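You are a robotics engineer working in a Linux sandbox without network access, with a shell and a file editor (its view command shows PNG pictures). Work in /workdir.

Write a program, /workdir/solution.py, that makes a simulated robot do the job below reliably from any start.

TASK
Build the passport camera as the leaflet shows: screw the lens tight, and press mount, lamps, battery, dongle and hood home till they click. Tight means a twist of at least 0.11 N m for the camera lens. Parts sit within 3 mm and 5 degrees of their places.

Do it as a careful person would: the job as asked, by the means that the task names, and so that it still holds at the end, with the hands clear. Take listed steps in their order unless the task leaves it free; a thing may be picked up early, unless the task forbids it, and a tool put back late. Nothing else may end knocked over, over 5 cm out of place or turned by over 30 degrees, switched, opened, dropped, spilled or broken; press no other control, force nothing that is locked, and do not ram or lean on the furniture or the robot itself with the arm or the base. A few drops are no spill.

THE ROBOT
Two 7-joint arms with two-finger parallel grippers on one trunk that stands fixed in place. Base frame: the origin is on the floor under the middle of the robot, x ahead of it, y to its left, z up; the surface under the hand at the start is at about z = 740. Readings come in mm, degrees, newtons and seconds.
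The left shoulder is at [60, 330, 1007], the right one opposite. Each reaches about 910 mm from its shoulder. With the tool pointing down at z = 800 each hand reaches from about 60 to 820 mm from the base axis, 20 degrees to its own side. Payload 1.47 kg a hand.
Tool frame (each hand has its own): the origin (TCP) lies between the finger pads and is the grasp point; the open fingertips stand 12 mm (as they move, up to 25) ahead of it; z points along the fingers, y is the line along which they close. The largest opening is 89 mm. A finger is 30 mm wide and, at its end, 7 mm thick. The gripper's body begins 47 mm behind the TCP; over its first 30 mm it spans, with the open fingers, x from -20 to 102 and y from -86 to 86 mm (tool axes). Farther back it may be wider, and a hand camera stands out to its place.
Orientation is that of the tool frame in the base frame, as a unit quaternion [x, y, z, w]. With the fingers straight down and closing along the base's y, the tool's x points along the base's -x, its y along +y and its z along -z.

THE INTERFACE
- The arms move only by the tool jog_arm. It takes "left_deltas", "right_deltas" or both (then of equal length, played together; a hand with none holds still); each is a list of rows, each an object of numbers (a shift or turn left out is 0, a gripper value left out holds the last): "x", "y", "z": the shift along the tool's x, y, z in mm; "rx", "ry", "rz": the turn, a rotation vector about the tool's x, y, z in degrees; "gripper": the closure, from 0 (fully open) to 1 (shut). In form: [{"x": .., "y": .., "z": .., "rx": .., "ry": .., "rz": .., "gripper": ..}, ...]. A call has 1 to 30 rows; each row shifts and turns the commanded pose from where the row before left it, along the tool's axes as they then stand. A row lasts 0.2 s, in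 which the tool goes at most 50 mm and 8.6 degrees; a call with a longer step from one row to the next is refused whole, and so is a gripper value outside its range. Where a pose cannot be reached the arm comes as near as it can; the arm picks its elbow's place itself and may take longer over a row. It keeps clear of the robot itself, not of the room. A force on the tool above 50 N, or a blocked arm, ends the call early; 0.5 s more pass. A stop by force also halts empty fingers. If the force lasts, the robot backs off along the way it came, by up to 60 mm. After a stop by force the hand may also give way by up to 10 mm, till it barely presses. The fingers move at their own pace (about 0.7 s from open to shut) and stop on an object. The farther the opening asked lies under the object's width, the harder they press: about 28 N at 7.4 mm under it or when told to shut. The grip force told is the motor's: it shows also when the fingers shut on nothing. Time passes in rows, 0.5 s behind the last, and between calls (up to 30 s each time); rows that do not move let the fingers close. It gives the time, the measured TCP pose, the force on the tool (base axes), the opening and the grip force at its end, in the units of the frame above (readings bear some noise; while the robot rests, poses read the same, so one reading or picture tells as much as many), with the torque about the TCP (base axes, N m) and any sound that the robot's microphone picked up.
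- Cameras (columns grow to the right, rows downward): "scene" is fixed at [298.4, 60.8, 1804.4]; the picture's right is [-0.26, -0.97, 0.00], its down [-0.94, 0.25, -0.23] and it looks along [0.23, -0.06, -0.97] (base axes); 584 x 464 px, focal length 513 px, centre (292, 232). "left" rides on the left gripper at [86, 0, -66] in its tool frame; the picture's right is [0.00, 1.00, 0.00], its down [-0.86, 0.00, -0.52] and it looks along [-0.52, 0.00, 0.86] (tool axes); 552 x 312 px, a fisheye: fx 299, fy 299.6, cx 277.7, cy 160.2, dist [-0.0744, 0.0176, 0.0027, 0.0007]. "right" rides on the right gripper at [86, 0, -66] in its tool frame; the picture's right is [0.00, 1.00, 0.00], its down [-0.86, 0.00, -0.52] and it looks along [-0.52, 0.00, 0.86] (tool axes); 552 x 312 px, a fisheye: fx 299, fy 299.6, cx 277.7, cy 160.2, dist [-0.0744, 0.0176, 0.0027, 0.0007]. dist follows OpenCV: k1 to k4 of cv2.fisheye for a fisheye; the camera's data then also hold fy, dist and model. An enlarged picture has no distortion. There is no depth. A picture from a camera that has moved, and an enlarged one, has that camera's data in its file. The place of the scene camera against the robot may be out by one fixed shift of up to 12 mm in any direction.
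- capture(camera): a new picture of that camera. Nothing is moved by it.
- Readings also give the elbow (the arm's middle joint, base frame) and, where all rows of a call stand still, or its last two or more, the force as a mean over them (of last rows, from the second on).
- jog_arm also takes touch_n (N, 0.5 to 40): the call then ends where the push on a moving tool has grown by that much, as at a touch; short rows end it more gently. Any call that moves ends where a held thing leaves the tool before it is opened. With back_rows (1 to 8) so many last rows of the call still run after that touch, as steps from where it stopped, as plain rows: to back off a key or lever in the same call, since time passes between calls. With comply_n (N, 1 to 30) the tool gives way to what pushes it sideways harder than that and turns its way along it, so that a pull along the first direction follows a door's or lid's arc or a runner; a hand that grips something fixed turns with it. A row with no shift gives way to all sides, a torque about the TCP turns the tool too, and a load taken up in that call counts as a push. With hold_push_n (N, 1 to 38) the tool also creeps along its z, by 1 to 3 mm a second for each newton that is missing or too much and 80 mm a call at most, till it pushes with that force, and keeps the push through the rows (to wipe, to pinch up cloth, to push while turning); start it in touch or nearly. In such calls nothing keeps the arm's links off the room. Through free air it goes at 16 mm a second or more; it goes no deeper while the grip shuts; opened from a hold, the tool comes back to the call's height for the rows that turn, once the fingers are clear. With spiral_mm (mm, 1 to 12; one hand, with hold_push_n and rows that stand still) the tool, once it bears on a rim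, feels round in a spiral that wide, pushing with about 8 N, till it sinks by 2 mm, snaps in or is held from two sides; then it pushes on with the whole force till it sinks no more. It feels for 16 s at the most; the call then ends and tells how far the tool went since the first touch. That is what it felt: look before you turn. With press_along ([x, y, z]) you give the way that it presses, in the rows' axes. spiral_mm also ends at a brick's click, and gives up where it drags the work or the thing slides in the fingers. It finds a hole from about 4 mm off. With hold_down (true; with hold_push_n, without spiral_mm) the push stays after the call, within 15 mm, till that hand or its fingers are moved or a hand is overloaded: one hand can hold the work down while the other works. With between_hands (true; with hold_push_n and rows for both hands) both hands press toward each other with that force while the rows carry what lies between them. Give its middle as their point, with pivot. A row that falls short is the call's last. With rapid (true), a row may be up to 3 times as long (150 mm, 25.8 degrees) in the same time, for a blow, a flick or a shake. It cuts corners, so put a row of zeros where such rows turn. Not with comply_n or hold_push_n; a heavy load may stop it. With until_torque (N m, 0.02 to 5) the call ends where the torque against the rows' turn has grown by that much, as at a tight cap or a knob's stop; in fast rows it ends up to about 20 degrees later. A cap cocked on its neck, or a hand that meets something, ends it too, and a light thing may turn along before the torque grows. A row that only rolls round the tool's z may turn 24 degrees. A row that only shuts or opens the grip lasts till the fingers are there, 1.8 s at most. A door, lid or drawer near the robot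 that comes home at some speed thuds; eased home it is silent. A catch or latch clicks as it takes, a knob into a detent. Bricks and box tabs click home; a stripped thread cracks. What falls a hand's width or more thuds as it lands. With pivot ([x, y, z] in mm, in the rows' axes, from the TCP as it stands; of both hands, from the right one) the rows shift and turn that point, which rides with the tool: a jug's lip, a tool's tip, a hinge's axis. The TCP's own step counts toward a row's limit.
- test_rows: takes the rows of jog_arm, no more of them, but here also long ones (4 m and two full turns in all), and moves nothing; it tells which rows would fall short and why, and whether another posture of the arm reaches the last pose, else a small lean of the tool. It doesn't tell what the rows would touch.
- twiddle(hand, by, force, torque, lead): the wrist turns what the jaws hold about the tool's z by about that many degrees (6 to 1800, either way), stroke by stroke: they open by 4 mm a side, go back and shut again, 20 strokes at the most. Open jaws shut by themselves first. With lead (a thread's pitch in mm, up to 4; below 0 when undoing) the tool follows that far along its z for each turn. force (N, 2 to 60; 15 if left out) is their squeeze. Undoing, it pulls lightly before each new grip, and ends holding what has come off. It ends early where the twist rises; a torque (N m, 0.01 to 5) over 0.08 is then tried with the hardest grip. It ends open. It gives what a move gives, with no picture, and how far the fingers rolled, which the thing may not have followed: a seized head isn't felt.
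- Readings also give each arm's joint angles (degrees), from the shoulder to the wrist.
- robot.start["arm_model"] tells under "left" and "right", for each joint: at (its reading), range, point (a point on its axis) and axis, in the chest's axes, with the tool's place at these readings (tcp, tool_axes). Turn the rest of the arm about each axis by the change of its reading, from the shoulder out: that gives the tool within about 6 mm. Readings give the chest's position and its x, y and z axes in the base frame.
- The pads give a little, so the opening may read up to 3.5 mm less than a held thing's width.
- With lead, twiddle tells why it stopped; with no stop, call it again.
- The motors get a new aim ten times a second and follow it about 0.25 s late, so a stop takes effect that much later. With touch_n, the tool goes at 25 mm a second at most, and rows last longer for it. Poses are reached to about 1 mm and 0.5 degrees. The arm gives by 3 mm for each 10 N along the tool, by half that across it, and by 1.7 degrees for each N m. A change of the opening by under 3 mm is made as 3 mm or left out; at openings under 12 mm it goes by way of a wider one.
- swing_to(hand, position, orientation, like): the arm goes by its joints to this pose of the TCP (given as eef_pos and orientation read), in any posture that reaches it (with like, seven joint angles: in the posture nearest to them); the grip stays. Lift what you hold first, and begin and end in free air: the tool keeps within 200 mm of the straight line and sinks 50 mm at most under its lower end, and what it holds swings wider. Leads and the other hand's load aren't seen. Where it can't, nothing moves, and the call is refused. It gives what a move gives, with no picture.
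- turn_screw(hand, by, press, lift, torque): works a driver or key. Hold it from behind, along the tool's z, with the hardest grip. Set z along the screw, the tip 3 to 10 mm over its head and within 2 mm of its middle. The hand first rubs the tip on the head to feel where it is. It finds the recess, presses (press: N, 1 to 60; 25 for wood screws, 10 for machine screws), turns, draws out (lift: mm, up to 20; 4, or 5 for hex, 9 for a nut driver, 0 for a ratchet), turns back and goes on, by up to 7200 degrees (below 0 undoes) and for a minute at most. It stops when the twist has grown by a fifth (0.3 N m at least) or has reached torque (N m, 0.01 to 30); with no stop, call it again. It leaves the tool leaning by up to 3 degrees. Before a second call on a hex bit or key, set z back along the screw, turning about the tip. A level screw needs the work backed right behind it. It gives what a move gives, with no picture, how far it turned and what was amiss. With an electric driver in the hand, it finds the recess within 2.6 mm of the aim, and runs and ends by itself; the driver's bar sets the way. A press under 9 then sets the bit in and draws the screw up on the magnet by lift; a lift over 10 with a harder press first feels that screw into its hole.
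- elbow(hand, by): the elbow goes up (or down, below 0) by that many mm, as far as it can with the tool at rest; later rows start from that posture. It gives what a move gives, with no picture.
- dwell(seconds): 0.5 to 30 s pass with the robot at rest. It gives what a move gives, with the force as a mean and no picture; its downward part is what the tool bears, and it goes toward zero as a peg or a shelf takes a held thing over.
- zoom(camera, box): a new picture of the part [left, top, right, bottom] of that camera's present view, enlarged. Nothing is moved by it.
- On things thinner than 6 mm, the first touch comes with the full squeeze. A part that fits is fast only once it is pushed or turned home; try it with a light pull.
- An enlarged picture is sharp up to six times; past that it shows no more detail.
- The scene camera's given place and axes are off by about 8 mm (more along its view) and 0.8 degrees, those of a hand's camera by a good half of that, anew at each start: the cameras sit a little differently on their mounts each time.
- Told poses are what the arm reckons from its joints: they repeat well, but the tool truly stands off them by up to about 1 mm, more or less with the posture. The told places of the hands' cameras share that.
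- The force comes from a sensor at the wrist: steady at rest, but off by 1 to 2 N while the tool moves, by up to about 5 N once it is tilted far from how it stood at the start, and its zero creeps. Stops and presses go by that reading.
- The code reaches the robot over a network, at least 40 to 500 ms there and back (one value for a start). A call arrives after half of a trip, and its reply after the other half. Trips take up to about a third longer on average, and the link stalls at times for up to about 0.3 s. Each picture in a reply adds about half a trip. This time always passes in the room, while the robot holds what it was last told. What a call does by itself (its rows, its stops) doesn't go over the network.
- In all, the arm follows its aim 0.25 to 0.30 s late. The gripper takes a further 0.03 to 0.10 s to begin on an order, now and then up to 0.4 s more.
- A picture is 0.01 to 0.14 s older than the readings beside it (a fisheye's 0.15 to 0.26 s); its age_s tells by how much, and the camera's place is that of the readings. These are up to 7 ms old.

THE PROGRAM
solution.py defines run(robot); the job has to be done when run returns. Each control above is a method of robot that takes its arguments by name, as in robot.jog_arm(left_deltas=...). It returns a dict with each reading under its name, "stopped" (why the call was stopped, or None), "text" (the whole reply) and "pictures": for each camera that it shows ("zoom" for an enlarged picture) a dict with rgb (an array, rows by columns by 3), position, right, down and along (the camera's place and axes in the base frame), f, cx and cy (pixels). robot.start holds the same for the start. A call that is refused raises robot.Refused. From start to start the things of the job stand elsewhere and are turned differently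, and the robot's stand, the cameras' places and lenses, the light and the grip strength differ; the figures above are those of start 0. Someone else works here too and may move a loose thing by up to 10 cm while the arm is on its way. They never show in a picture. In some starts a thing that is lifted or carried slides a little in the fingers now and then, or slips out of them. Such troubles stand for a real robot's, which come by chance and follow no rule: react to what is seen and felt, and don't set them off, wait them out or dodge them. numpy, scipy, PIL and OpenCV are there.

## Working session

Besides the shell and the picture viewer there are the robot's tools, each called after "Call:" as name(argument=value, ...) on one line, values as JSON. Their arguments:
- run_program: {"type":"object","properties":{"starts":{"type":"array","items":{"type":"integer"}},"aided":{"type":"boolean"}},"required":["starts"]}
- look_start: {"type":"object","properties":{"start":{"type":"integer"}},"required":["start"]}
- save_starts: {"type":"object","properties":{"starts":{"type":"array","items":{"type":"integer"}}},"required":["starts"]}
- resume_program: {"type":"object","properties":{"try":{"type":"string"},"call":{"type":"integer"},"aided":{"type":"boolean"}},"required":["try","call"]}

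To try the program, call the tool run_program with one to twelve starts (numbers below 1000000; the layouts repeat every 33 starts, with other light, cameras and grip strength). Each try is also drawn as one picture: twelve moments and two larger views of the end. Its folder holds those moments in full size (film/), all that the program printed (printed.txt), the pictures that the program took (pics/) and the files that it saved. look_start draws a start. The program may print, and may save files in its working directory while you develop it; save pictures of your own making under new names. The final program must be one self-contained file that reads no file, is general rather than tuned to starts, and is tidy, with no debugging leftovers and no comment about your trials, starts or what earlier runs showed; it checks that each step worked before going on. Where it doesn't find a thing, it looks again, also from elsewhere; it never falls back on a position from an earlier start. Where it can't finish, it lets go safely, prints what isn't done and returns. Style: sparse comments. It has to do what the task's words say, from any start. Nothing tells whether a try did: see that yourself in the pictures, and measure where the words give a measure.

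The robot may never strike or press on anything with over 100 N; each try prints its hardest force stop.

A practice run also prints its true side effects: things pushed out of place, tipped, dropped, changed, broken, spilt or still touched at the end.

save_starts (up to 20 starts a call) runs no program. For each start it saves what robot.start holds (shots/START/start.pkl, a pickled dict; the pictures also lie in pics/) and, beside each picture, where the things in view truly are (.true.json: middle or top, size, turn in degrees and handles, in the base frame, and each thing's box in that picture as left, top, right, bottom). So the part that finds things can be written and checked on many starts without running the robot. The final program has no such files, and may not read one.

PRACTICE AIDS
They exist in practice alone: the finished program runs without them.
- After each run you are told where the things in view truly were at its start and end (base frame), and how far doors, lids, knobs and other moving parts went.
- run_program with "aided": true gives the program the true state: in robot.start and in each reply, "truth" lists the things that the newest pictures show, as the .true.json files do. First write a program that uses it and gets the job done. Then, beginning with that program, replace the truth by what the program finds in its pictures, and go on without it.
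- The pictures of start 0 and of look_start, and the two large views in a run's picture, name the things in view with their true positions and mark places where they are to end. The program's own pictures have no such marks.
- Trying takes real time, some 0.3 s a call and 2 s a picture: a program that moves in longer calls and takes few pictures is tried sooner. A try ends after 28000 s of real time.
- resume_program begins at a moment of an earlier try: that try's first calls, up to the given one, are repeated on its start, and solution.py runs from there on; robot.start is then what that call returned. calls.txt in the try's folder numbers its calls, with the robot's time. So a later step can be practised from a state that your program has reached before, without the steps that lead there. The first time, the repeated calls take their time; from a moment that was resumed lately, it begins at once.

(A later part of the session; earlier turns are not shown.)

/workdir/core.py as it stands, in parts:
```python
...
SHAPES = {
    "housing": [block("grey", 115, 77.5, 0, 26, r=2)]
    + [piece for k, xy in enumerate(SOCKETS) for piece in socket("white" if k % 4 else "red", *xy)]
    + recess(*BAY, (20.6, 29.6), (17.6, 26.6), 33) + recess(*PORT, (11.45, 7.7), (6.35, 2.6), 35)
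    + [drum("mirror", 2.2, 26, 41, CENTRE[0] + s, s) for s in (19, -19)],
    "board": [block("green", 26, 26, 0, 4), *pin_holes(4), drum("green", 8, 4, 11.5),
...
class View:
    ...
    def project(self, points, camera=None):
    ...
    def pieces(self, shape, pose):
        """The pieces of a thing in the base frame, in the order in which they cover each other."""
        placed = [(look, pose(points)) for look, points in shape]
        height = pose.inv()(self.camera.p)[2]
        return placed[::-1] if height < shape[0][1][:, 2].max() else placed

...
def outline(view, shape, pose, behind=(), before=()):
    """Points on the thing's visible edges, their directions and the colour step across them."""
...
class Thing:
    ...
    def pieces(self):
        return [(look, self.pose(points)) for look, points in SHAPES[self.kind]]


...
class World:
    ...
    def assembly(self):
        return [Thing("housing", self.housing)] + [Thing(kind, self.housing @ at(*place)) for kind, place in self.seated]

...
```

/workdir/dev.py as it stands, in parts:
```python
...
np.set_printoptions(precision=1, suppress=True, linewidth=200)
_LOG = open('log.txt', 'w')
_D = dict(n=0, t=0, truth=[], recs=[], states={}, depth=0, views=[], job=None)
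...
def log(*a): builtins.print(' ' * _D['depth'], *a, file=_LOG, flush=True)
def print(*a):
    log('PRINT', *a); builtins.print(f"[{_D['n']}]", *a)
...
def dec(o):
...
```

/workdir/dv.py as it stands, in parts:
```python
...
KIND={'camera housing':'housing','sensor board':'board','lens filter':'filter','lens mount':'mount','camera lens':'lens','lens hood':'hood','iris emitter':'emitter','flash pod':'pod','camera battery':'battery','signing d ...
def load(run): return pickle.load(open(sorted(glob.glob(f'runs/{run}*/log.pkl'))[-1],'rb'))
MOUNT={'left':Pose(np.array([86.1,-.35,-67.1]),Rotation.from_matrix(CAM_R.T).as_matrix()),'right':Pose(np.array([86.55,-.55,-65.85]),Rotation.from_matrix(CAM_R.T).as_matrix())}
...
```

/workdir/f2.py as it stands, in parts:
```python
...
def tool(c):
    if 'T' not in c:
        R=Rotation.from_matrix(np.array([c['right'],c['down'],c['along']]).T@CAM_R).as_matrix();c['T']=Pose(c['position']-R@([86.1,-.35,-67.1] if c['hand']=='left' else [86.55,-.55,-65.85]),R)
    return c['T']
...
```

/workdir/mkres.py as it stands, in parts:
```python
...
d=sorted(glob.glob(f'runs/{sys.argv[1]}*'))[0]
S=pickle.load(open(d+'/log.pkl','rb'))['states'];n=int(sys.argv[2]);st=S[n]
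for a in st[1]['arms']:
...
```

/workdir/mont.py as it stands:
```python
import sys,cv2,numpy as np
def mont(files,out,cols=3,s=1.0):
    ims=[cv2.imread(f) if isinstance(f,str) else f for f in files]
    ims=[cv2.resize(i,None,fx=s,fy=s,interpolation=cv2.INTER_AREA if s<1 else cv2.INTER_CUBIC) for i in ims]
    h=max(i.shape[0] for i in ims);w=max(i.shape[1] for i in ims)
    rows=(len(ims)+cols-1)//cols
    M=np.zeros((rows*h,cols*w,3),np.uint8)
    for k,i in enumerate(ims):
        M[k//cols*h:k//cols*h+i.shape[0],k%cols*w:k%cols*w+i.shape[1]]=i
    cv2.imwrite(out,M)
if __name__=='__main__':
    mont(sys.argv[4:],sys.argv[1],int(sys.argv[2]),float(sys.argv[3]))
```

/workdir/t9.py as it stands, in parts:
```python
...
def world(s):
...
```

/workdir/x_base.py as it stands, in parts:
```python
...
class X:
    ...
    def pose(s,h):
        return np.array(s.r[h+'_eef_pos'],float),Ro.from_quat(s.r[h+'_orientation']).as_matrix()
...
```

```bash
cd /workdir && ls runs/011_start0 && cut -c1-260 runs/011_start0/log.txt | head -150
```

```text
calls.txt
film
film.png
log.pkl
log.txt
pics
printed.txt
solution.py
 #1 1s L dwell  seconds=0.50 => <452.0,100.3,984.6 y-180 p-0> w88.8 F[0.0, 0.0, 0.0] J[  31   -4   -1  118    0   66 -150] 
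 #2 2s R dwell  seconds=0.50 => <480.8,-216.3,995.4 y-180 p-0> w88.8 F[0.0, 0.0, 0.1] J[  80  -16  -59  120  -14   69 -153] 
 prepare()
  #3 7s R swing_to  position=(390.00 -230.00 1080.00) => <390.0,-230.0,1080.0 y0 p31> w88.8 F[0.3, 0.1, 0.2] J[ 23 -50   0 149 -14  53  29] 
  #4 12s L swing_to  position=(390.00 230.00 1080.00) => <389.9,230.3,1079.9 y0 p31> w88.8 F[-0.1, 0.4, -0.8] J[ 23 -50   0 149 -15  53  29] 
  #5 13s L jog_arm 1r g89 => <390.0,230.2,1080.0 y-0 p31> w88.8 F[-0.5, 0.3, -0.8] 
  calibrate(L)
   #6 15s L dwell  seconds=1 => <390.0,230.2,1080.0 y-0 p31> w88.8 F[-0.1, 0.5, -0.9] 
   #7 15s L capture  =>  
   #8 15s L zoom  box=(343 198 468 312) =>  
   #9 15s L zoom  box=(86 198 211 312) =>  
   #10 18s L jog_arm 1r g22 => <390.0,230.2,1080.0 y-0 p31> w21.6 F[-0.2, 0.3, -0.7] 
   #11 20s L dwell  seconds=0.50 => <390.0,230.2,1080.0 y-0 p31> w21.6 F[-0.1, 0.5, -0.8] 
   #12 20s L zoom  box=(198 174 356 312) =>  
   #13 22s L jog_arm 1r g89 => <390.0,230.2,1080.0 y-0 p31> w88.5 F[-0.1, 0.4, -0.8] 
   -> True [-4.1 -1.1 -3.5] [ 0.   0.  -0.2]
  #14 23s R jog_arm 1r g89 => <390.2,-230.2,1080.1 y0 p31> w88.8 F[0.2, 0.0, 0.3] 
  calibrate(R)
   #15 25s R dwell  seconds=1 => <390.2,-230.2,1080.1 y0 p31> w88.8 F[0.2, 0.1, 0.3] 
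   #16 25s R capture  =>  
   #17 25s R zoom  box=(345 200 470 312) =>  
   #18 25s R zoom  box=(87 200 212 312) =>  
   #19 28s R jog_arm 1r g22 => <390.2,-230.2,1080.1 y0 p31> w21.9 F[0.2, 0.1, 0.4] 
   #20 29s R dwell  seconds=0.50 => <390.2,-230.2,1080.1 y0 p31> w21.9 F[0.2, 0.0, 0.4] 
   #21 29s R zoom  box=(200 176 358 312) =>  
   #22 32s R jog_arm 1r g89 => <390.2,-230.2,1080.1 y0 p31> w88.8 F[0.2, 0.1, 0.4] 
   -> True [3.6 0.3 2.5] [ 0.3  0.2 -0.1]
 survey()
  #23 33s L jog_arm 2r => <380.2,230.6,1079.6 y-0 p31> w88.5 F[0.1, 0.8, -0.7] 
  #24 33s L capture  =>  
  #25 36s L jog_arm 8r => <530.4,290.0,1080.4 y-0 p31> w88.5 F[-0.3, 0.6, -0.5] 
  #26 36s L capture  =>  
  #27 39s L jog_arm 8r => <670.0,229.9,1079.5 y0 p36> w88.5 F[-0.2, 0.7, -1.1] 
  #28 39s L capture  =>  
  #29 41s R jog_arm 2r => <379.8,-229.8,1079.9 y0 p31> w88.8 F[0.4, 0.1, 0.2] 
  #30 41s R capture  =>  
  #31 44s R jog_arm 8r => <529.8,-290.6,1079.7 y0 p31> w88.8 F[0.2, 0.2, 0.2] 
  #32 44s R capture  =>  
  #33 47s R jog_arm 8r => <670.4,-229.9,1080.0 y0 p36> w88.8 F[0.2, 0.0, 0.2] 
  #34 47s R capture  =>  
  fit housing moved [-0.5  1.2 -0. ] turn [ 0.   0.  -1.3] share 0.83
  fit housing moved [-0.7  0.9 -0. ] turn [ 0.  -0.  -1.3] share 0.88
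  fit housing moved [-1.5  1.3 -0. ] turn [-0. -0. -1.] share 0.92
  fit housing moved [-1.2  1.5 -0. ] turn [-0.  -0.  -1.1] share 0.86
  -> None housing <618.4,21.3,740.0 yaw-93.0 z1.000> loose emi(633,-265):0.73 emi(616,-195):0.72 hoo(684,438):0.71 boa(662,231):0.66 don(417,-141):0.58 mou(802,281):0.50 bat(687,-156):0.44 pod(606,-322):0.89 len(488,401):0.38 pod(504,-225):0.79 pod(489,-285):0
 ==== INSTALL board [-30.   0.  26.] after call 34
 take( board<661.8,231.0,750.0 yaw90.0 z1.000> (-30.00 0.00 26))
   choose -> (Plan(4.9 l <661.8,231.0,773.4 y0 p0> w52 o66 -> <620.0,51.3,766.0 yaw87.0 z1.000>) True) 
  park( R)
   #35 56s R jog_arm 22r => <329.0,-529.5,959.8 y-30 p0> w88.8 F[-0.2, -0.2, 0.0] 
  #36 60s L jog_arm 19r g66 => <661.4,231.1,822.8 y-0 p-0> w66.3 F[0.2, -0.1, 0.2] 
  examine( L board<661.8,231.0,750.0 yaw90.0 z1.000>)
   #37 60s L zoom  box=(184 64 386 267) =>  
   fit board moved [-0.7 -0.4 -0.2] turn [ 0. -0.  2.] share 0.72
   fit board moved [-1.2 -0.2  0. ] turn [-0.  -0.  -1.4] share 0.17
   fit board moved [-0.1 -0.  -0.2] turn [ 0. -0. -0.] share 0.72
   -> None board<661.0,229.4,749.6 yaw90.0 z1.000>TRUE [661.0, 229.0, 756.0] yaw-90.0 tilt0 z[750.0, 761.0]
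   choose -> (Plan(4.5 l <661.0,229.4,773.0 y0 p0> w52 o66 -> <620.0,51.3,766.0 yaw87.0 z1.000>) True) 
  #38 63s L jog_arm 3r g66 => <660.7,229.4,823.1 y-0 p-0> w66.3 F[0.0, -0.1, 0.1] 
  #39 66s L jog_arm 14r touch_n=5 => <661.0,230.0,773.6 y-0 p-0> w66.3 F[0.3, -0.1, 0.4] 
  #40 68s L jog_arm 1r g0 => <661.1,230.0,773.7 y-0 p-0> w51.9 F[0.1, -0.1, 0.2] 
  -> (Plan(4.5 l <661.0,229.4,773.0 y0 p0> w52 o66 -> <620.0,51.3,766.0 yaw87.0 z1.000>) True) 
 insert( L <620.0,51.3,766.0 yaw87.0 z1.000> (-30.00 0.00 26))
  #41 72s L jog_arm 12r => <619.9,51.3,817.0 y-3 p-0> w51.9 F[0.0, 0.0, -0.3] 
  sight( L (-30.00 0.00 26))
   #42 72s L zoom  box=(145 77 427 312) =>  
   fit board moved [-0.   0.  -0.1] turn [-0.   0.1 -0. ] share 0.75
   fit housing moved [ 1.6 -0.1  0. ] turn [ 0.  -0.  -0.5] share 0.94
   -> <621.9,51.2,766.0 yaw86.5 z1.000> hold <-0.1,-0.0,24.1 y-90 p0> at <619.8,51.2,792.9 yaw86.8 z1.000> TRUE [620.0, 51.0, 799.0] yaw-93.0 tilt1 z[793.0, 805.0] housing <620.1,21.3,740.0 yaw-93.5 z1.000> TRUE [619.0, 20.0, 760.0] yaw-93.0 tilt0 z[740.0, 781
  #43 74s L jog_arm 2r => <621.8,51.1,809.7 y-4 p-0> w51.9 F[-0.4, -0.3, -0.4] 
  #44 78s L jog_arm 16r touch_n=4.00 => <621.9,51.1,789.5 y-4 p-0> w51.9 F[0.8, 0.0, 0.1] stopped in row 16 (left hand): TOUCH
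  #45 80s L jog_arm 5r hold_push_n=7 => <622.0,51.0,789.4 y-4 p0> w51.9 F[-0.1, 0.0, 5.8] 
  -> False 
 #46 82s L jog_arm 1r g59 => <621.9,50.9,789.5 y-4 p-0> w58.8 F[-0.1, -0.2, 0.5] 
 #47 84s L jog_arm 5r => <620.7,51.3,813.9 y-4 p-0> w58.8 F[0.1, 0.2, 0.0] 
 ==== DONE board TRUE [622.0, 50.0, 772.0] yaw-94.0 tilt0 z[766.0, 777.0] want [621.9  51.2 766. ]
 ==== INSTALL mount [-30.   0.  30.] after call 47
 take( mount<802.0,281.1,740.0 yaw150.0 z1.000> (-30.00 0.00 30))
   choose -> (Plan(6.0 l <802.3,280.9,767.2 y-30 p14> w52 o66 -> <621.9,51.2,770.0 yaw86.5 z1.000>) True) 
  #48 85s L jog_arm 2r => <620.9,51.3,828.4 y-4 p-0> w58.8 F[0.0, 0.0, -0.2] 
  #49 89s L jog_arm 14r g66 => <802.3,280.7,817.8 y-30 p14> w66.0 F[-0.1, 0.3, -0.3] 
  examine( L mount<802.0,281.1,740.0 yaw150.0 z1.000>)
   #50 89s L zoom  box=(189 97 378 286) =>  
   fit mount moved [ 0.7 -0.1  0.1] turn [0.  0.  0.6] share 0.99
   fit mount moved [ 0. -0.  0.] turn [ 0.  0. -0.] share 0.99
   -> None mount<802.3,280.2,740.1 yaw64.6 z1.000>TRUE [802.0, 279.0, 747.0] yaw-115.0 tilt0 z[740.0, 754.0]
   choose -> (Plan(4.9 l <802.6,280.0,767.3 y-25 p14> w52 o66 -> <621.9,51.2,770.0 yaw86.5 z1.000>) True) 
  #51 91s L jog_arm 3r g66 => <803.0,280.1,817.6 y-26 p14> w66.0 F[-0.3, 0.4, -0.4] 
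  #52 95s L jog_arm 14r touch_n=5 => <803.1,280.0,767.4 y-25 p14> w66.0 F[-0.1, 0.3, 0.0] 
  #53 97s L jog_arm 1r g0 => <803.2,280.1,767.8 y-25 p14> w51.9 F[-0.1, 0.2, -0.1] 
  -> (Plan(4.9 l <802.6,280.0,767.3 y-25 p14> w52 o66 -> <621.9,51.2,770.0 yaw86.5 z1.000>) True) 
 insert( L <621.9,51.2,770.0 yaw86.5 z1.000> (-30.00 0.00 30))
  #54 101s L jog_arm 15r => <622.9,50.9,820.5 y-3 p15> w51.9 F[0.2, 0.2, -0.7] 
  sight( L (-30.00 0.00 30))
   #55 101s L zoom  box=(152 96 418 312) =>  
   fit mount moved [ 0.3  0.  -0.3] turn [-0.   0.1 -0. ] share 0.89
   fit housing moved [-0.1  0.   0.2] turn [ 0.  0. -0.] share 0.94
   -> <621.8,51.3,770.2 yaw86.5 z1.000> hold <-7.5,-0.0,27.0 y-90 p0> at <622.4,50.8,792.5 yaw86.5 z1.000> TRUE [622.0, 51.0, 800.0] yaw-94.0 tilt0 z[792.0, 807.0] housing <620.0,21.3,740.0 yaw-93.5 z1.000> TRUE [619.0, 20.0, 760.0] yaw-93.0 tilt0 z[740.0, 781
  #56 103s L jog_arm 2r => <622.3,51.4,814.1 y-4 p15> w51.9 F[0.3, 0.2, -0.7] 
  #57 106s L jog_arm 14r touch_n=4.00 => <622.6,50.9,799.3 y-4 p14> w51.9 F[-0.2, 0.1, 0.2] stopped in row 13 (left hand): TOUCH
  #58 108s L jog_arm 5r hold_push_n=7 => <622.6,51.0,799.1 y-4 p15> w51.9 F[-3.1, 0.7, 8.0] 
  #59 110s L jog_arm 5r hold_push_n=20 => <622.2,50.9,797.5 y-4 p15> w51.9 F[-5.4, 2.7, 19.6] heard: snap
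  -> True 
 #60 112s L jog_arm 1r g59 => <622.1,51.0,797.4 y-4 p15> w59.1 F[0.0, 0.5, 0.0] 
 #61 114s L jog_arm 5r => <619.3,53.2,810.5 y-4 p14> w59.1 F[-0.1, 0.3, -0.2] 
 ==== DONE mount TRUE [621.0, 50.0, 777.0] yaw-94.0 tilt0 z[770.0, 784.0] want [621.8  51.3 770. ]
 ==== INSTALL filter [-30.   0.  38.] after call 61
 take( filter<763.0,162.4,740.0 yaw0.0 z1.000> (-30.00 0.00 38))
   choose -> (Plan(7.2 l <762.9,162.6,771.5 y105 p-14> w24 o38 -> <621.8,51.3,778.0 yaw-75.0 z1.000>) True) 
  #62 115s L jog_arm 2r => <619.7,53.1,821.8 y-4 p14> w59.1 F[0.1, 0.3, -0.2] 
  #63 122s L jog_arm 27r g38 => <762.6,162.7,820.5 y105 p-14> w38.1 F[-0.3, 0.9, -0.5] 
  examine( L filter<763.0,162.4,740.0 yaw0.0 z1.000>)
   #64 122s L zoom  box=(206 56 364 214) =>  
   fit filter moved [ 0.  -0.1 -0.1] turn [-0. -0.  0.] share 0.95
   -> None filter<763.9,161.2,739.9 yaw0.0 z1.000>TRUE [764.0, 160.0, 745.0] yaw-23.0 tilt0 z[740.0, 750.0]
   choose -> (Plan(6.6 l <763.8,161.4,771.4 y105 p-14> w24 o38 -> <621.8,51.3,778.0 yaw-75.0 z1.000>) True) 
  #65 124s L jog_arm 3r g38 => <763.4,162.0,820.9 y105 p-14> w38.1 F[-0.3, 0.5, -0.4] 
  #66 128s L jog_arm 14r touch_n=5 => <763.3,161.7,771.6 y105 p-14> w38.1 F[-0.2, 0.6, -0.2] 
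  #67 129s L jog_arm 1r g0 => <764.0,161.5,772.5 y105 p-14> w23.7 F[0.2, 0.3, 1.4] 
  -> (Plan(6.6 l <763.8,161.4,771.4 y105 p-14> w24 o38 -> <621.8,51.3,778.0 yaw-75.0 z1.000>) True) 
 insert( L <621.8,51.3,778.0 yaw-75.0 z1.000> (-30.00 0.00 38))
  #68 134s L jog_arm 19r => <621.9,51.4,827.9 y30 p-14> w23.7 F[0.1, 0.3, -0.1] 
  sight( L (-30.00 0.00 38))
   #69 134s L zoom  box=(145 52 428 312) =>  
   fit filter moved [ 0.5  0.3 -0.3] turn [-0.  0. -0.] share 0.82
   fit housing moved [-0.2  0.2 -0. ] turn [ 0. -0.  0.] share 0.97
   fit mount moved [-0.1 -0.1  0.1] turn [-0.  0.  0.] share 0.84
   -> <621.5,51.4,778.0 yaw-75.0 z1.000> hold <8.3,-0.1,31.8 y106 p4> at <622.0,51.6,795.0 yaw-75.0 z1.000> TRUE [622.0, 51.0, 801.0] yaw-97.0 tilt0 z[795.0, 806.0] housing <619.8,21.5,740.0 yaw-93.4 z1.000> TRUE [619.0, 20.0, 760.0] yaw-93.0 tilt0 z[740.0, 78
  #70 136s L jog_arm 2r => <621.1,50.4,820.6 y30 p-14> w23.7 F[0.1, 0.4, -0.1] 
  #71 139s L jog_arm 10r touch_n=4.00 => <621.6,50.4,812.3 y30 p-14> w23.7 F[0.2, -0.2, 0.7] stopped in row 10 (left hand): TOUCH
  #72 141s L jog_arm 5r hold_push_n=7 => <621.7,50.3,812.1 y30 p-14> w23.7 F[-1.5, 0.8, 7.2] 
  -> False 
 #73 142s L jog_arm 1r g31 => <621.5,50.4,812.1 y30 p-14> w30.3 F[0.0, 0.4, 0.2] 
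 #74 144s L jog_arm 5r => <620.5,51.4,829.2 y30 p-14> w30.3 F[0.2, -0.1, 0.1] 
 press( L filter (-30.00 0.00 38))
  #75 147s L jog_arm 9r g0 => <621.8,51.1,830.4 y-0 p0> w0.0 F[0.3, 0.0, 0.1] 
  #76 151s L jog_arm 15r touch_n=4.00 => <621.6,51.5,812.5 y-0 p0> w0.0 F[0.1, -0.2, 0.4] stopped in row 14 (left hand): TOUCH
  #77 153s L jog_arm 5r hold_push_n=8 => <621.8,51.4,812.4 y-0 p0> w0.0 F[-0.9, 0.9, 8.0] 
  #78 155s L jog_arm 5r => <620.2,51.4,831.3 y0 p-0> w0.0 F[0.3, 0.1, -0.2] 
  -> (False -0.15) 
 ==== DONE filter TRUE [620.0, 50.0, 783.0] yaw-96.0 tilt0 z[778.0, 788.0] want [621.6  51.4 778. ]
 ==== INSTALL pod [-30.  60.  26.] after call 78
 take( pod<605.8,-321.5,740.0 yaw0.0 z1.000> (-30.00 60.00 26))
   choose -> (Plan(3.6 r <605.6,-321.5,776.1 y0 p14> w18.9 o33 -> <681.5,47.8,766.0 yaw30.0 z1.000>) True) 
  park( L)
   #79 161s L jog_arm 25r => <330.7,531.3,961.0 y30 p0> w0.0 F[-0.2, 0.0, 0.4] 
  #80 166s R jog_arm 19r g33 => <604.5,-321.2,825.5 y0 p14> w32.7 F[-0.1, 0.1, 0.0] 
  examine( R pod<605.8,-321.5,740.0 yaw0.0 z1.000>)
   #81 166s R zoom  box=(201 118 342 259) =>  
   fit pod moved [ 0.2 -0.1  0. ] turn [-0. -0. -0.] share 0.91
```

```bash
cd /workdir && cut -c1-230 runs/011_start0/log.txt | sed -n '150,200p'; echo ......; grep -n "====\|SETBACK\|PRINT" runs/011_start0/log.txt | cut -c1-170 | tail -22
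```

```text
   fit pod moved [ 0.2 -0.1  0. ] turn [-0. -0. -0.] share 0.91
   -> None pod<605.1,-321.9,740.0 yaw-0.0 z1.000>TRUE [605.0, -322.0, 750.0] yaw2.0 tilt0 z[740.0, 761.0]
   choose -> (Plan(2.9 r <604.8,-321.9,776.1 y0 p14> w18.9 o33 -> <681.5,47.8,766.0 yaw30.0 z1.000>) True) 
  #82 168s R jog_arm 3r g33 => <604.4,-322.2,825.6 y-0 p14> w32.7 F[-0.1, 0.0, 0.0] 
  #83 172s R jog_arm 14r touch_n=5 => <604.2,-321.4,776.2 y0 p14> w32.7 F[-0.2, 0.1, 0.1] 
  #84 173s R jog_arm 1r g0 => <604.0,-321.5,776.1 y0 p14> w18.9 F[-0.2, 0.2, 0.1] 
  -> (Plan(2.9 r <604.8,-321.9,776.1 y0 p14> w18.9 o33 -> <681.5,47.8,766.0 yaw30.0 z1.000>) True) 
 insert( R <681.5,47.8,766.0 yaw30.0 z1.000> (-30.00 60.00 26))
  #85 177s R jog_arm 18r => <680.6,47.3,818.7 y30 p14> w18.9 F[-0.1, 0.1, 0.0] 
  sight( R (-30.00 60.00 26))
   #86 177s R zoom  box=(135 85 404 312) =>  
   fit pod moved [0.2 0.2 0.3] turn [ 0.  -0.1 -0. ] share 0.55
   fit housing moved [-0.7 -0.7 -0.4] turn [-0.   0.  -0.1] share 0.87
   -> <680.8,47.1,765.6 yaw29.9 z1.000> hold <-7.3,-0.0,35.0 y0 p14> at <681.7,48.0,783.0 yaw29.8 z1.000> TRUE [681.0, 47.0, 793.0] yaw32.0 tilt0 z[782.0, 803.0] housing <619.1,20.8,740.0 yaw-93.5 z1.000> TRUE [619.0, 20.0, 760.0]
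  #87 179s R jog_arm 2r => <679.3,46.3,811.3 y30 p14> w18.9 F[-0.1, 0.0, 0.2] 
  #88 182s R jog_arm 10r touch_n=4.00 => <680.0,46.7,804.0 y30 p14> w18.9 F[-0.2, 0.4, 0.8] stopped in row 9 (right hand): TOUCH
  #89 184s R jog_arm 5r hold_push_n=7 => <679.7,46.7,803.9 y30 p14> w18.9 F[-0.5, -0.2, 7.0] 
  #90 186s R jog_arm 5r hold_push_n=20 => <679.7,46.7,803.7 y30 p15> w18.9 F[-1.8, -1.2, 19.4] 
  -> False 
 #91 188s R jog_arm 1r g26 => <679.5,46.5,802.9 y30 p15> w25.5 F[0.0, 0.3, 0.0] 
 #92 190s R jog_arm 5r => <676.4,44.5,813.0 y30 p14> w25.5 F[0.0, 0.2, 0.0] 
 press( R pod (-30.00 60.00 26))
  #93 191s R jog_arm 2r => <676.0,44.1,831.7 y30 p14> w25.5 F[0.1, 0.1, 0.2] 
  #94 193s R jog_arm 3r g0 => <687.7,51.2,832.1 y30 p14> w0.0 F[0.0, 0.1, 0.1] 
  #95 197s R jog_arm 16r touch_n=4.00 => <688.8,52.1,815.5 y30 p14> w0.0 F[-0.3, 0.1, 0.9] stopped in row 15 (right hand): TOUCH
  #96 199s R jog_arm 5r hold_push_n=20 => <688.9,52.1,815.2 y30 p15> w0.0 F[-1.3, -0.2, 18.6] 
  #97 201s R jog_arm 5r hold_push_n=30 => <688.3,52.1,814.2 y30 p16> w0.0 F[-1.3, -0.5, 29.9] heard: snap
  #98 203s R jog_arm 5r => <683.6,48.7,814.0 y30 p14> w0.0 F[1.3, 1.2, 5.4] 
  -> (True 0.28) 
 ==== DONE pod TRUE [681.0, 47.0, 777.0] yaw32.0 tilt0 z[766.0, 787.0] want [680.8  47.1 766. ]
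 ==== INSTALL pod [-72.  42.  26.] after call 98
 take( pod<504.3,-224.9,740.0 yaw0.0 z1.000> (-72.43 42.43 26))
   choose -> (Plan(3.7 r <504.0,-225.0,776.1 y15 p14> w18.9 o33 -> <665.9,90.5,766.0 yaw30.0 z1.000>) True) 
  #99 204s R jog_arm 2r => <682.3,48.0,819.9 y30 p14> w0.0 F[0.0, 0.1, 0.2] 
  #100 206s R jog_arm 2r => <683.7,48.6,826.5 y30 p15> w0.0 F[0.1, 0.1, 0.2] 
  #101 209s R jog_arm 13r g33 => <504.1,-225.9,826.8 y15 p14> w32.7 F[-0.1, 0.3, 0.2] 
  examine( R pod<504.3,-224.9,740.0 yaw0.0 z1.000>)
   #102 209s R zoom  box=(199 120 338 259) =>  
   fit pod moved [0.3 0.1 0. ] turn [-0. -0. -0.] share 0.70
   -> None pod<503.9,-225.9,740.0 yaw-0.0 z1.000>TRUE [504.0, -226.0, 750.0] yaw-75.0 tilt0 z[740.0, 761.0]
   choose -> (Plan(3.1 r <503.6,-226.0,776.1 y15 p14> w18.9 o33 -> <665.9,90.5,766.0 yaw30.0 z1.000>) True) 
  #103 212s R jog_arm 3r g33 => <504.3,-225.7,826.8 y15 p14> w32.7 F[0.0, 0.2, 0.1] 
  #104 215s R jog_arm 14r touch_n=5 => <502.7,-226.4,777.0 y15 p14> w32.7 F[0.1, 0.2, 0.2] 
  #105 217s R jog_arm 1r g0 => <502.8,-226.4,777.2 y15 p14> w18.9 F[0.2, 0.2, 0.3] 
  -> (Plan(3.1 r <503.6,-226.0,776.1 y15 p14> w18.9 o33 -> <665.9,90.5,766.0 yaw30.0 z1.000>) True) 
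 insert( R <665.9,90.5,766.0 yaw30.0 z1.000> (-72.43 42.43 26))
  #106 221s R jog_arm 18r => <664.1,89.3,820.2 y45 p14> w18.9 F[0.3, 0.5, -0.2] 
  sight( R (-72.43 42.43 26))
   #107 221s R zoom  box=(137 82 405 312) =>  
   fit pod moved [0.1 0.1 0.4] turn [ 0.1 -0.1 -0. ] share 0.62
   fit housing moved [ 0.2 -0.9 -0.3] turn [-0.   0.   0.1] share 0.77
......
107: ==== INSTALL filter [-30.   0.  38.] after call 61
141: ==== DONE filter TRUE [620.0, 50.0, 783.0] yaw-96.0 tilt0 z[778.0, 788.0] want [621.6  51.4 778. ]
142: ==== INSTALL pod [-30.  60.  26.] after call 78
179: ==== DONE pod TRUE [681.0, 47.0, 777.0] yaw32.0 tilt0 z[766.0, 787.0] want [680.8  47.1 766. ]
180: ==== INSTALL pod [-72.  42.  26.] after call 98
209: ==== DONE pod TRUE [666.0, 90.0, 777.0] yaw-45.0 tilt0 z[766.0, 787.0] want [665.9  89.7 766. ]
210: ==== INSTALL pod [12. 42. 26.] after call 113
238: ==== DONE pod TRUE [661.0, 5.0, 777.0] yaw-151.0 tilt0 z[766.0, 787.0] want [661.1   6.  766. ]
239: ==== INSTALL emitter [-90.   0.  26.] after call 127
266: ==== DONE emitter TRUE [625.0, 110.0, 777.0] yaw-149.0 tilt0 z[766.0, 787.0] want [625.  110.4 766. ]
267: ==== INSTALL emitter [30.  0. 26.] after call 140
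294: ==== DONE emitter TRUE [617.0, -10.0, 777.0] yaw108.0 tilt0 z[766.0, 787.0] want [617.6  -9.2 766. ]
295: ==== INSTALL pod [-72. -42.  26.] after call 153
330: ==== DONE pod TRUE [581.0, 95.0, 777.0] yaw-169.0 tilt0 z[766.0, 787.0] want [581.6  95.6 766. ]
331: ==== INSTALL pod [ 12. -42.  26.] after call 172
350:   SETBACK in sight: the pod has shifted in the fingers
351:  SETBACK in insert: the pod has shifted in the fingers
352: PRINT pod: the pod has shifted in the fingers
385: ==== INSTALL pod [ 12. -42.  26.] after call 201
387:   SETBACK in choose: no way to take the pod
388:  SETBACK in take: no way to take the pod
389: PRINT pod: no way to take the pod
```

View /workdir/runs/011_start0/film.png

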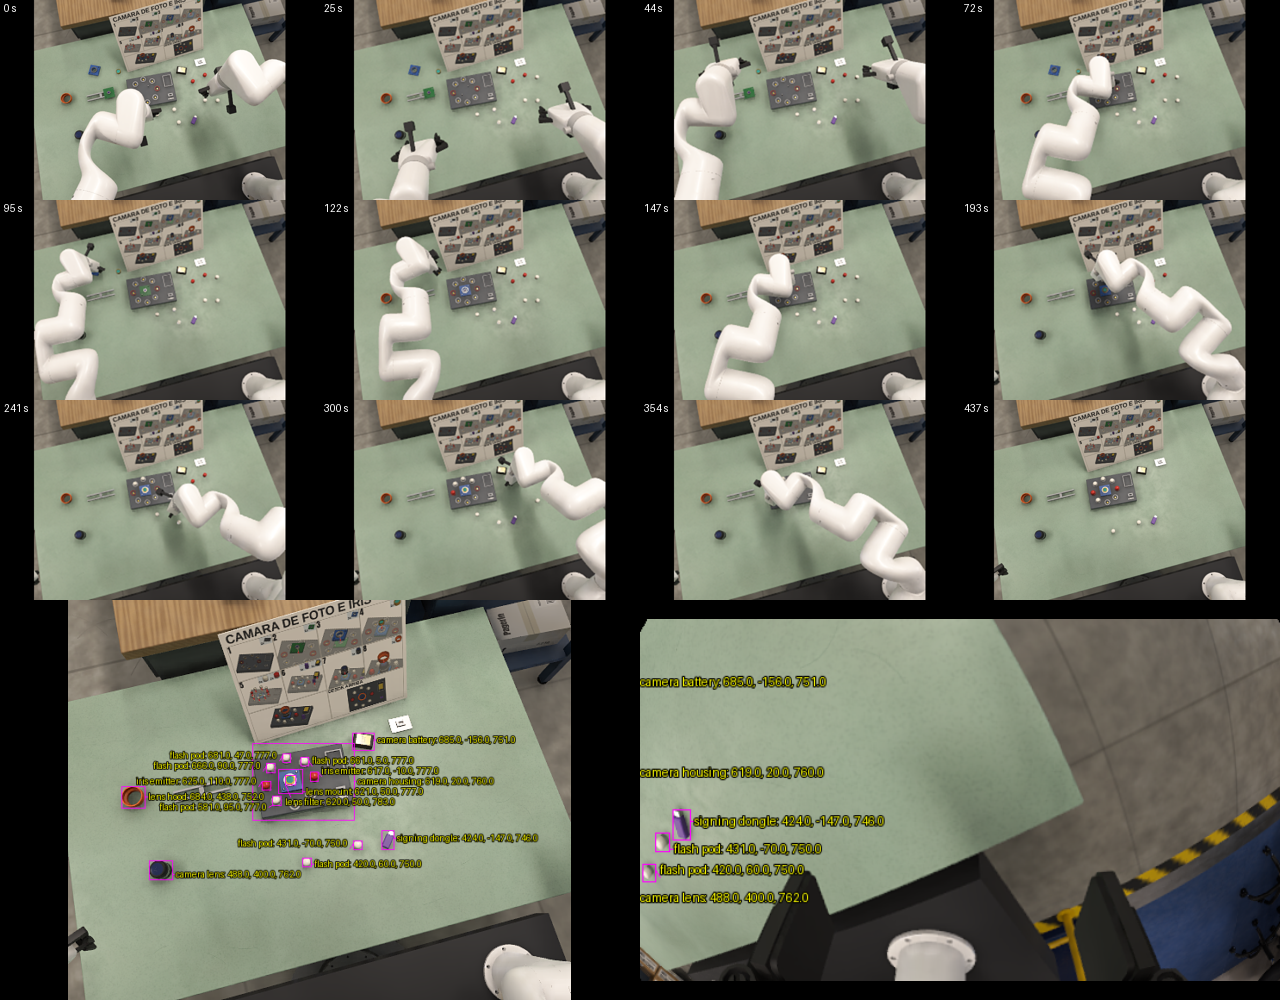

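```bash
cd /workdir && cut -c1-330 runs/011_start0/log.txt | sed -n '331,392p' | grep -v "capture\|jog_arm 8r"; cat > rp.py <<'EOF'
# offline replay helpers
import os,sys,glob,pickle
src=open('core.py').read()+open('dev.py').read().replace("open('log.txt', 'w')","sys.stdout")
exec(compile(src,'all','exec'),globals())
from mont import mont
def recs(run,name=None):
    d=sorted(glob.glob(f'runs/{run}*'))[0]
    return [r for r in pickle.load(open(d+'/log.pkl','rb'))['recs'] if name in(None,r['name'])]
def show(v,items=(),s=1):
    im=np.clip(v.shot['rgb'][...,::-1],0,255).astype(np.uint8);im=cv2.resize(im,None,fx=s,fy=s,interpolation=cv2.INTER_CUBIC).copy()
    for P in items:
        for u in (v.project(P)+.5)*s-.5: cv2.circle(im,(int(u[0]*8),int(u[1]*8)),8,(255,0,255),-1,cv2.LINE_AA,3)
    return im
def edges_of(v,kind,pose,**k): return pose(outline(v,SHAPES[kind],pose,**k)[0])
EOF
cat > t10.py <<'EOF'
from rp import *
ims=[]
for r in recs('011','sight')[3:]:
    v=dec(r['views'][0]);j=dec(r['job']);arm=next(a for a in j.arms if a.held)
    p=v.tool@arm.held.pose
    ims.append(show(v,[edges_of(v,arm.held.kind,p,behind=j.world.pieces(j.world.assembly())+v.front)]))
mont([ims[0],ims[-2],ims[-1]],'v/a.png',3,.8)
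EOF
python t10.py
```

```text
 ==== INSTALL pod [ 12. -42.  26.] after call 172
 take( pod<488.5,-284.7,740.0 yaw0.0 z1.000> (12.43 -42.43 26))
   choose -> (Plan(3.1 r <488.5,-284.7,773.2 y15 p0> w18.9 o33 -> <576.5,10.9,766.0 yaw30.0 z1.000>) True) 
  #173 358s R jog_arm 2r => <577.2,91.3,821.3 y45 p-0> w0.0 F[0.2, -0.2, 0.1] 
  #174 362s R jog_arm 15r g33 => <487.4,-284.5,822.0 y15 p0> w32.7 F[0.0, 0.0, 0.2] 
  examine( R pod<488.5,-284.7,740.0 yaw0.0 z1.000>)
   #175 362s R zoom  box=(196 89 347 239) =>  
   fit pod moved [0.  0.1 0.1] turn [ 0. -0.  0.] share 0.98
   -> None pod<487.3,-285.5,740.1 yaw0.0 z1.000>TRUE [487.0, -286.0, 750.0] yaw-30.0 tilt0 z[740.0, 761.0]
   choose -> (Plan(2.5 r <487.3,-285.5,773.3 y15 p0> w18.9 o33 -> <576.5,10.9,766.0 yaw30.0 z1.000>) True) 
  #176 364s R jog_arm 3r g33 => <487.4,-285.2,823.1 y15 p0> w32.7 F[0.0, -0.3, 0.0] 
  #177 368s R jog_arm 14r touch_n=5 => <487.9,-285.0,773.9 y15 p-0> w32.7 F[0.0, 0.1, 0.3] 
  #178 370s R jog_arm 1r g0 => <487.9,-285.0,774.1 y15 p-0> w18.9 F[-0.1, 0.1, 0.2] 
  -> (Plan(2.5 r <487.3,-285.5,773.3 y15 p0> w18.9 o33 -> <576.5,10.9,766.0 yaw30.0 z1.000>) True) 
 insert( R <576.5,10.9,766.0 yaw30.0 z1.000> (12.43 -42.43 26))
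  #179 374s R jog_arm 16r => <577.9,11.4,817.5 y45 p-0> w18.9 F[-0.1, -0.2, 0.2] 
  sight( R (12.43 -42.43 26))
   #180 374s R zoom  box=(129 69 407 312) =>  
   fit pod moved [-0.1 -0.2  0.1] turn [ 0. -0. -0.] share 0.34
   SETBACK in sight: the pod has shifted in the fingers
  SETBACK in insert: the pod has shifted in the fingers
 PRINT pod: the pod has shifted in the fingers
 recover()
  #181 376s L jog_arm 5r => <330.9,531.0,985.4 y30 p0> w0.0 F[0.3, 0.1, -0.2] 
  #182 378s R jog_arm 5r => <577.3,11.2,842.5 y45 p-0> w18.9 F[-0.2, -0.1, 0.0] 
  put_aside( R)
   set_down( R <420.0,60.0,740.0 yaw44.9 z1.000>)
    #183 382s R jog_arm 12r => <420.5,60.5,804.8 y60 p-0> w18.9 F[0.0, 0.1, 0.1] 
    #184 384s R jog_arm 7r touch_n=5 => <420.3,60.3,782.0 y60 p-0> w18.9 F[0.0, -0.1, 0.2] 
    #185 387s R jog_arm 9r touch_n=4.00 => <420.7,61.0,774.2 y60 p-0> w18.9 F[0.0, -0.1, 0.6] stopped in row 9 (right hand): TOUCH
    #186 388s R jog_arm 1r g33 => <420.7,61.1,774.2 y60 p-0> w32.7 F[-0.2, -0.2, 0.3] 
    #187 390s R jog_arm 5r => <420.8,60.9,808.8 y60 p-0> w32.7 F[-0.3, -0.1, 0.4] 
  survey()
   park( R)
    #188 396s R jog_arm 27r => <328.3,-530.4,959.3 y-30 p0> w32.7 F[-0.1, 0.0, 0.3] 
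   #189 401s L jog_arm 19r g89 => <405.2,159.6,1080.0 y-0 p31> w88.8 F[0.3, 1.0, -1.1] 
   park( L)
    #195 414s L jog_arm 24r => <329.9,530.2,959.1 y30 p-0> w88.8 F[0.5, -0.2, 0.0] 
   #196 418s R jog_arm 20r g89 => <405.2,-159.4,1079.8 y-0 p31> w88.5 F[0.0, -0.1, 0.5] 
   fit housing moved [-0.6  1.2 -0. ] turn [ 0.   0.  -1.4] share 0.65
   fit housing moved [-0.4  1.2 -0. ] turn [-0.  -0.  -1.4] share 0.71
   fit housing moved [-0.5  1.3 -0. ] turn [-0.   0.  -1.3] share 0.70
   fit housing moved [-0.9  1.1 -0. ] turn [-0.   0.  -1.2] share 0.70
   -> None housing <619.6,21.2,740.0 yaw-93.4 z1.000> loose hoo(685,438):0.75 don(417,-141):0.69 bat(686,-155):0.46 pod(431,-67):0.72 pod(421,59):0.71 len(488,402):0.06 clutter 2997 cpu5.3
 ==== INSTALL pod [ 12. -42.  26.] after call 201
 take( pod<431.1,-57.4,749.5 yaw0.0 z0.000> (12.43 -42.43 26))
   SETBACK in choose: no way to take the pod
  SETBACK in take: no way to take the pod
 PRINT pod: no way to take the pod
 park( L)
 park( R)
  #202 437s R jog_arm 24r => <330.7,-530.6,959.5 y-30 p0> w88.5 F[-0.4, -0.2, 0.6] 
```

View /workdir/v/a.png

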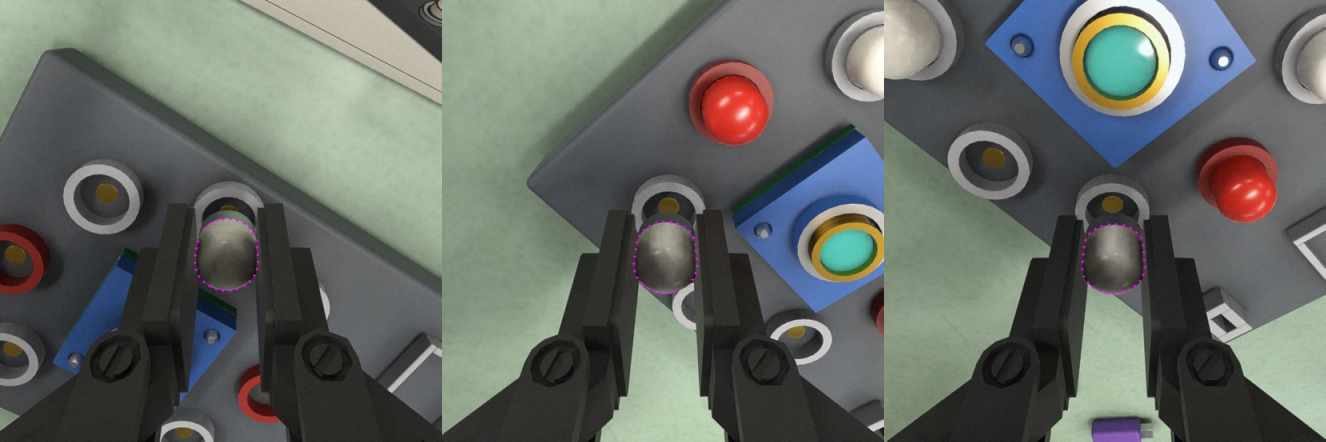

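```bash
cd /workdir && ls runs/002_start0/pics runs/003_start0/pics runs/010_start0/pics | grep -v json | tr '\n' ' '; cat runs/002_start0/calls.txt | head -30; grep -n "zoom\|look" runs/002_start0/solution.py | head
```

```text
runs/002_start0/pics: 000_left.png 000_right.png 000_scene.png 001_zoom.png 002_zoom.png 003_zoom.png 004_zoom.png 005_zoom.png 006_zoom.png 007_zoom.png 008_zoom.png 009_zoom.png 010_zoom.png  runs/003_start0/pics: 000_left.png 000_right.png 000_scene.png 024_left.png 026_left.png 028_left.png 031_left.png 033_left.png 035_left.png 041_right.png 042_scene.png 044_right.png 045_zoom.png 048_zoom.png  runs/010_start0/pics: 000_left.png 000_right.png 000_scene.png 007_left.png 008_zoom.png 009_zoom.png 010_zoom.png 011_right.png 012_zoom.png 013_zoom.png 014_zoom.png 017_left.png 018_zoom.png 019_right.png 020_zoom.png 1 0.2 s zoom
2 0.7 s zoom
3 1.2 s zoom
4 1.7 s zoom
5 2.2 s zoom
6 2.8 s zoom
7 3.3 s zoom
8 3.8 s zoom
9 4.3 s zoom
10 4.9 s zoom
11 6.1 s jog_arm
2:    r=robot.zoom(camera="scene", box=[170,0,410,170])
6:        r=robot.zoom(camera="scene", box=b)
7:    r=robot.zoom(camera="left", box=[120,130,330,270])
```

```bash
cd /workdir && cat > t11.py <<'EOF'
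from rp import *
r=recs('011','survey')[0]
V=[dec(v) for v in r['views']]
mont([show(v) for v in V],'v/a.png',3,.85)
EOF
python t11.py; python -c "
import cv2
print(cv2.imread('runs/002_start0/pics/001_zoom.png').shape)"
```

```text
(464, 584, 3)
```

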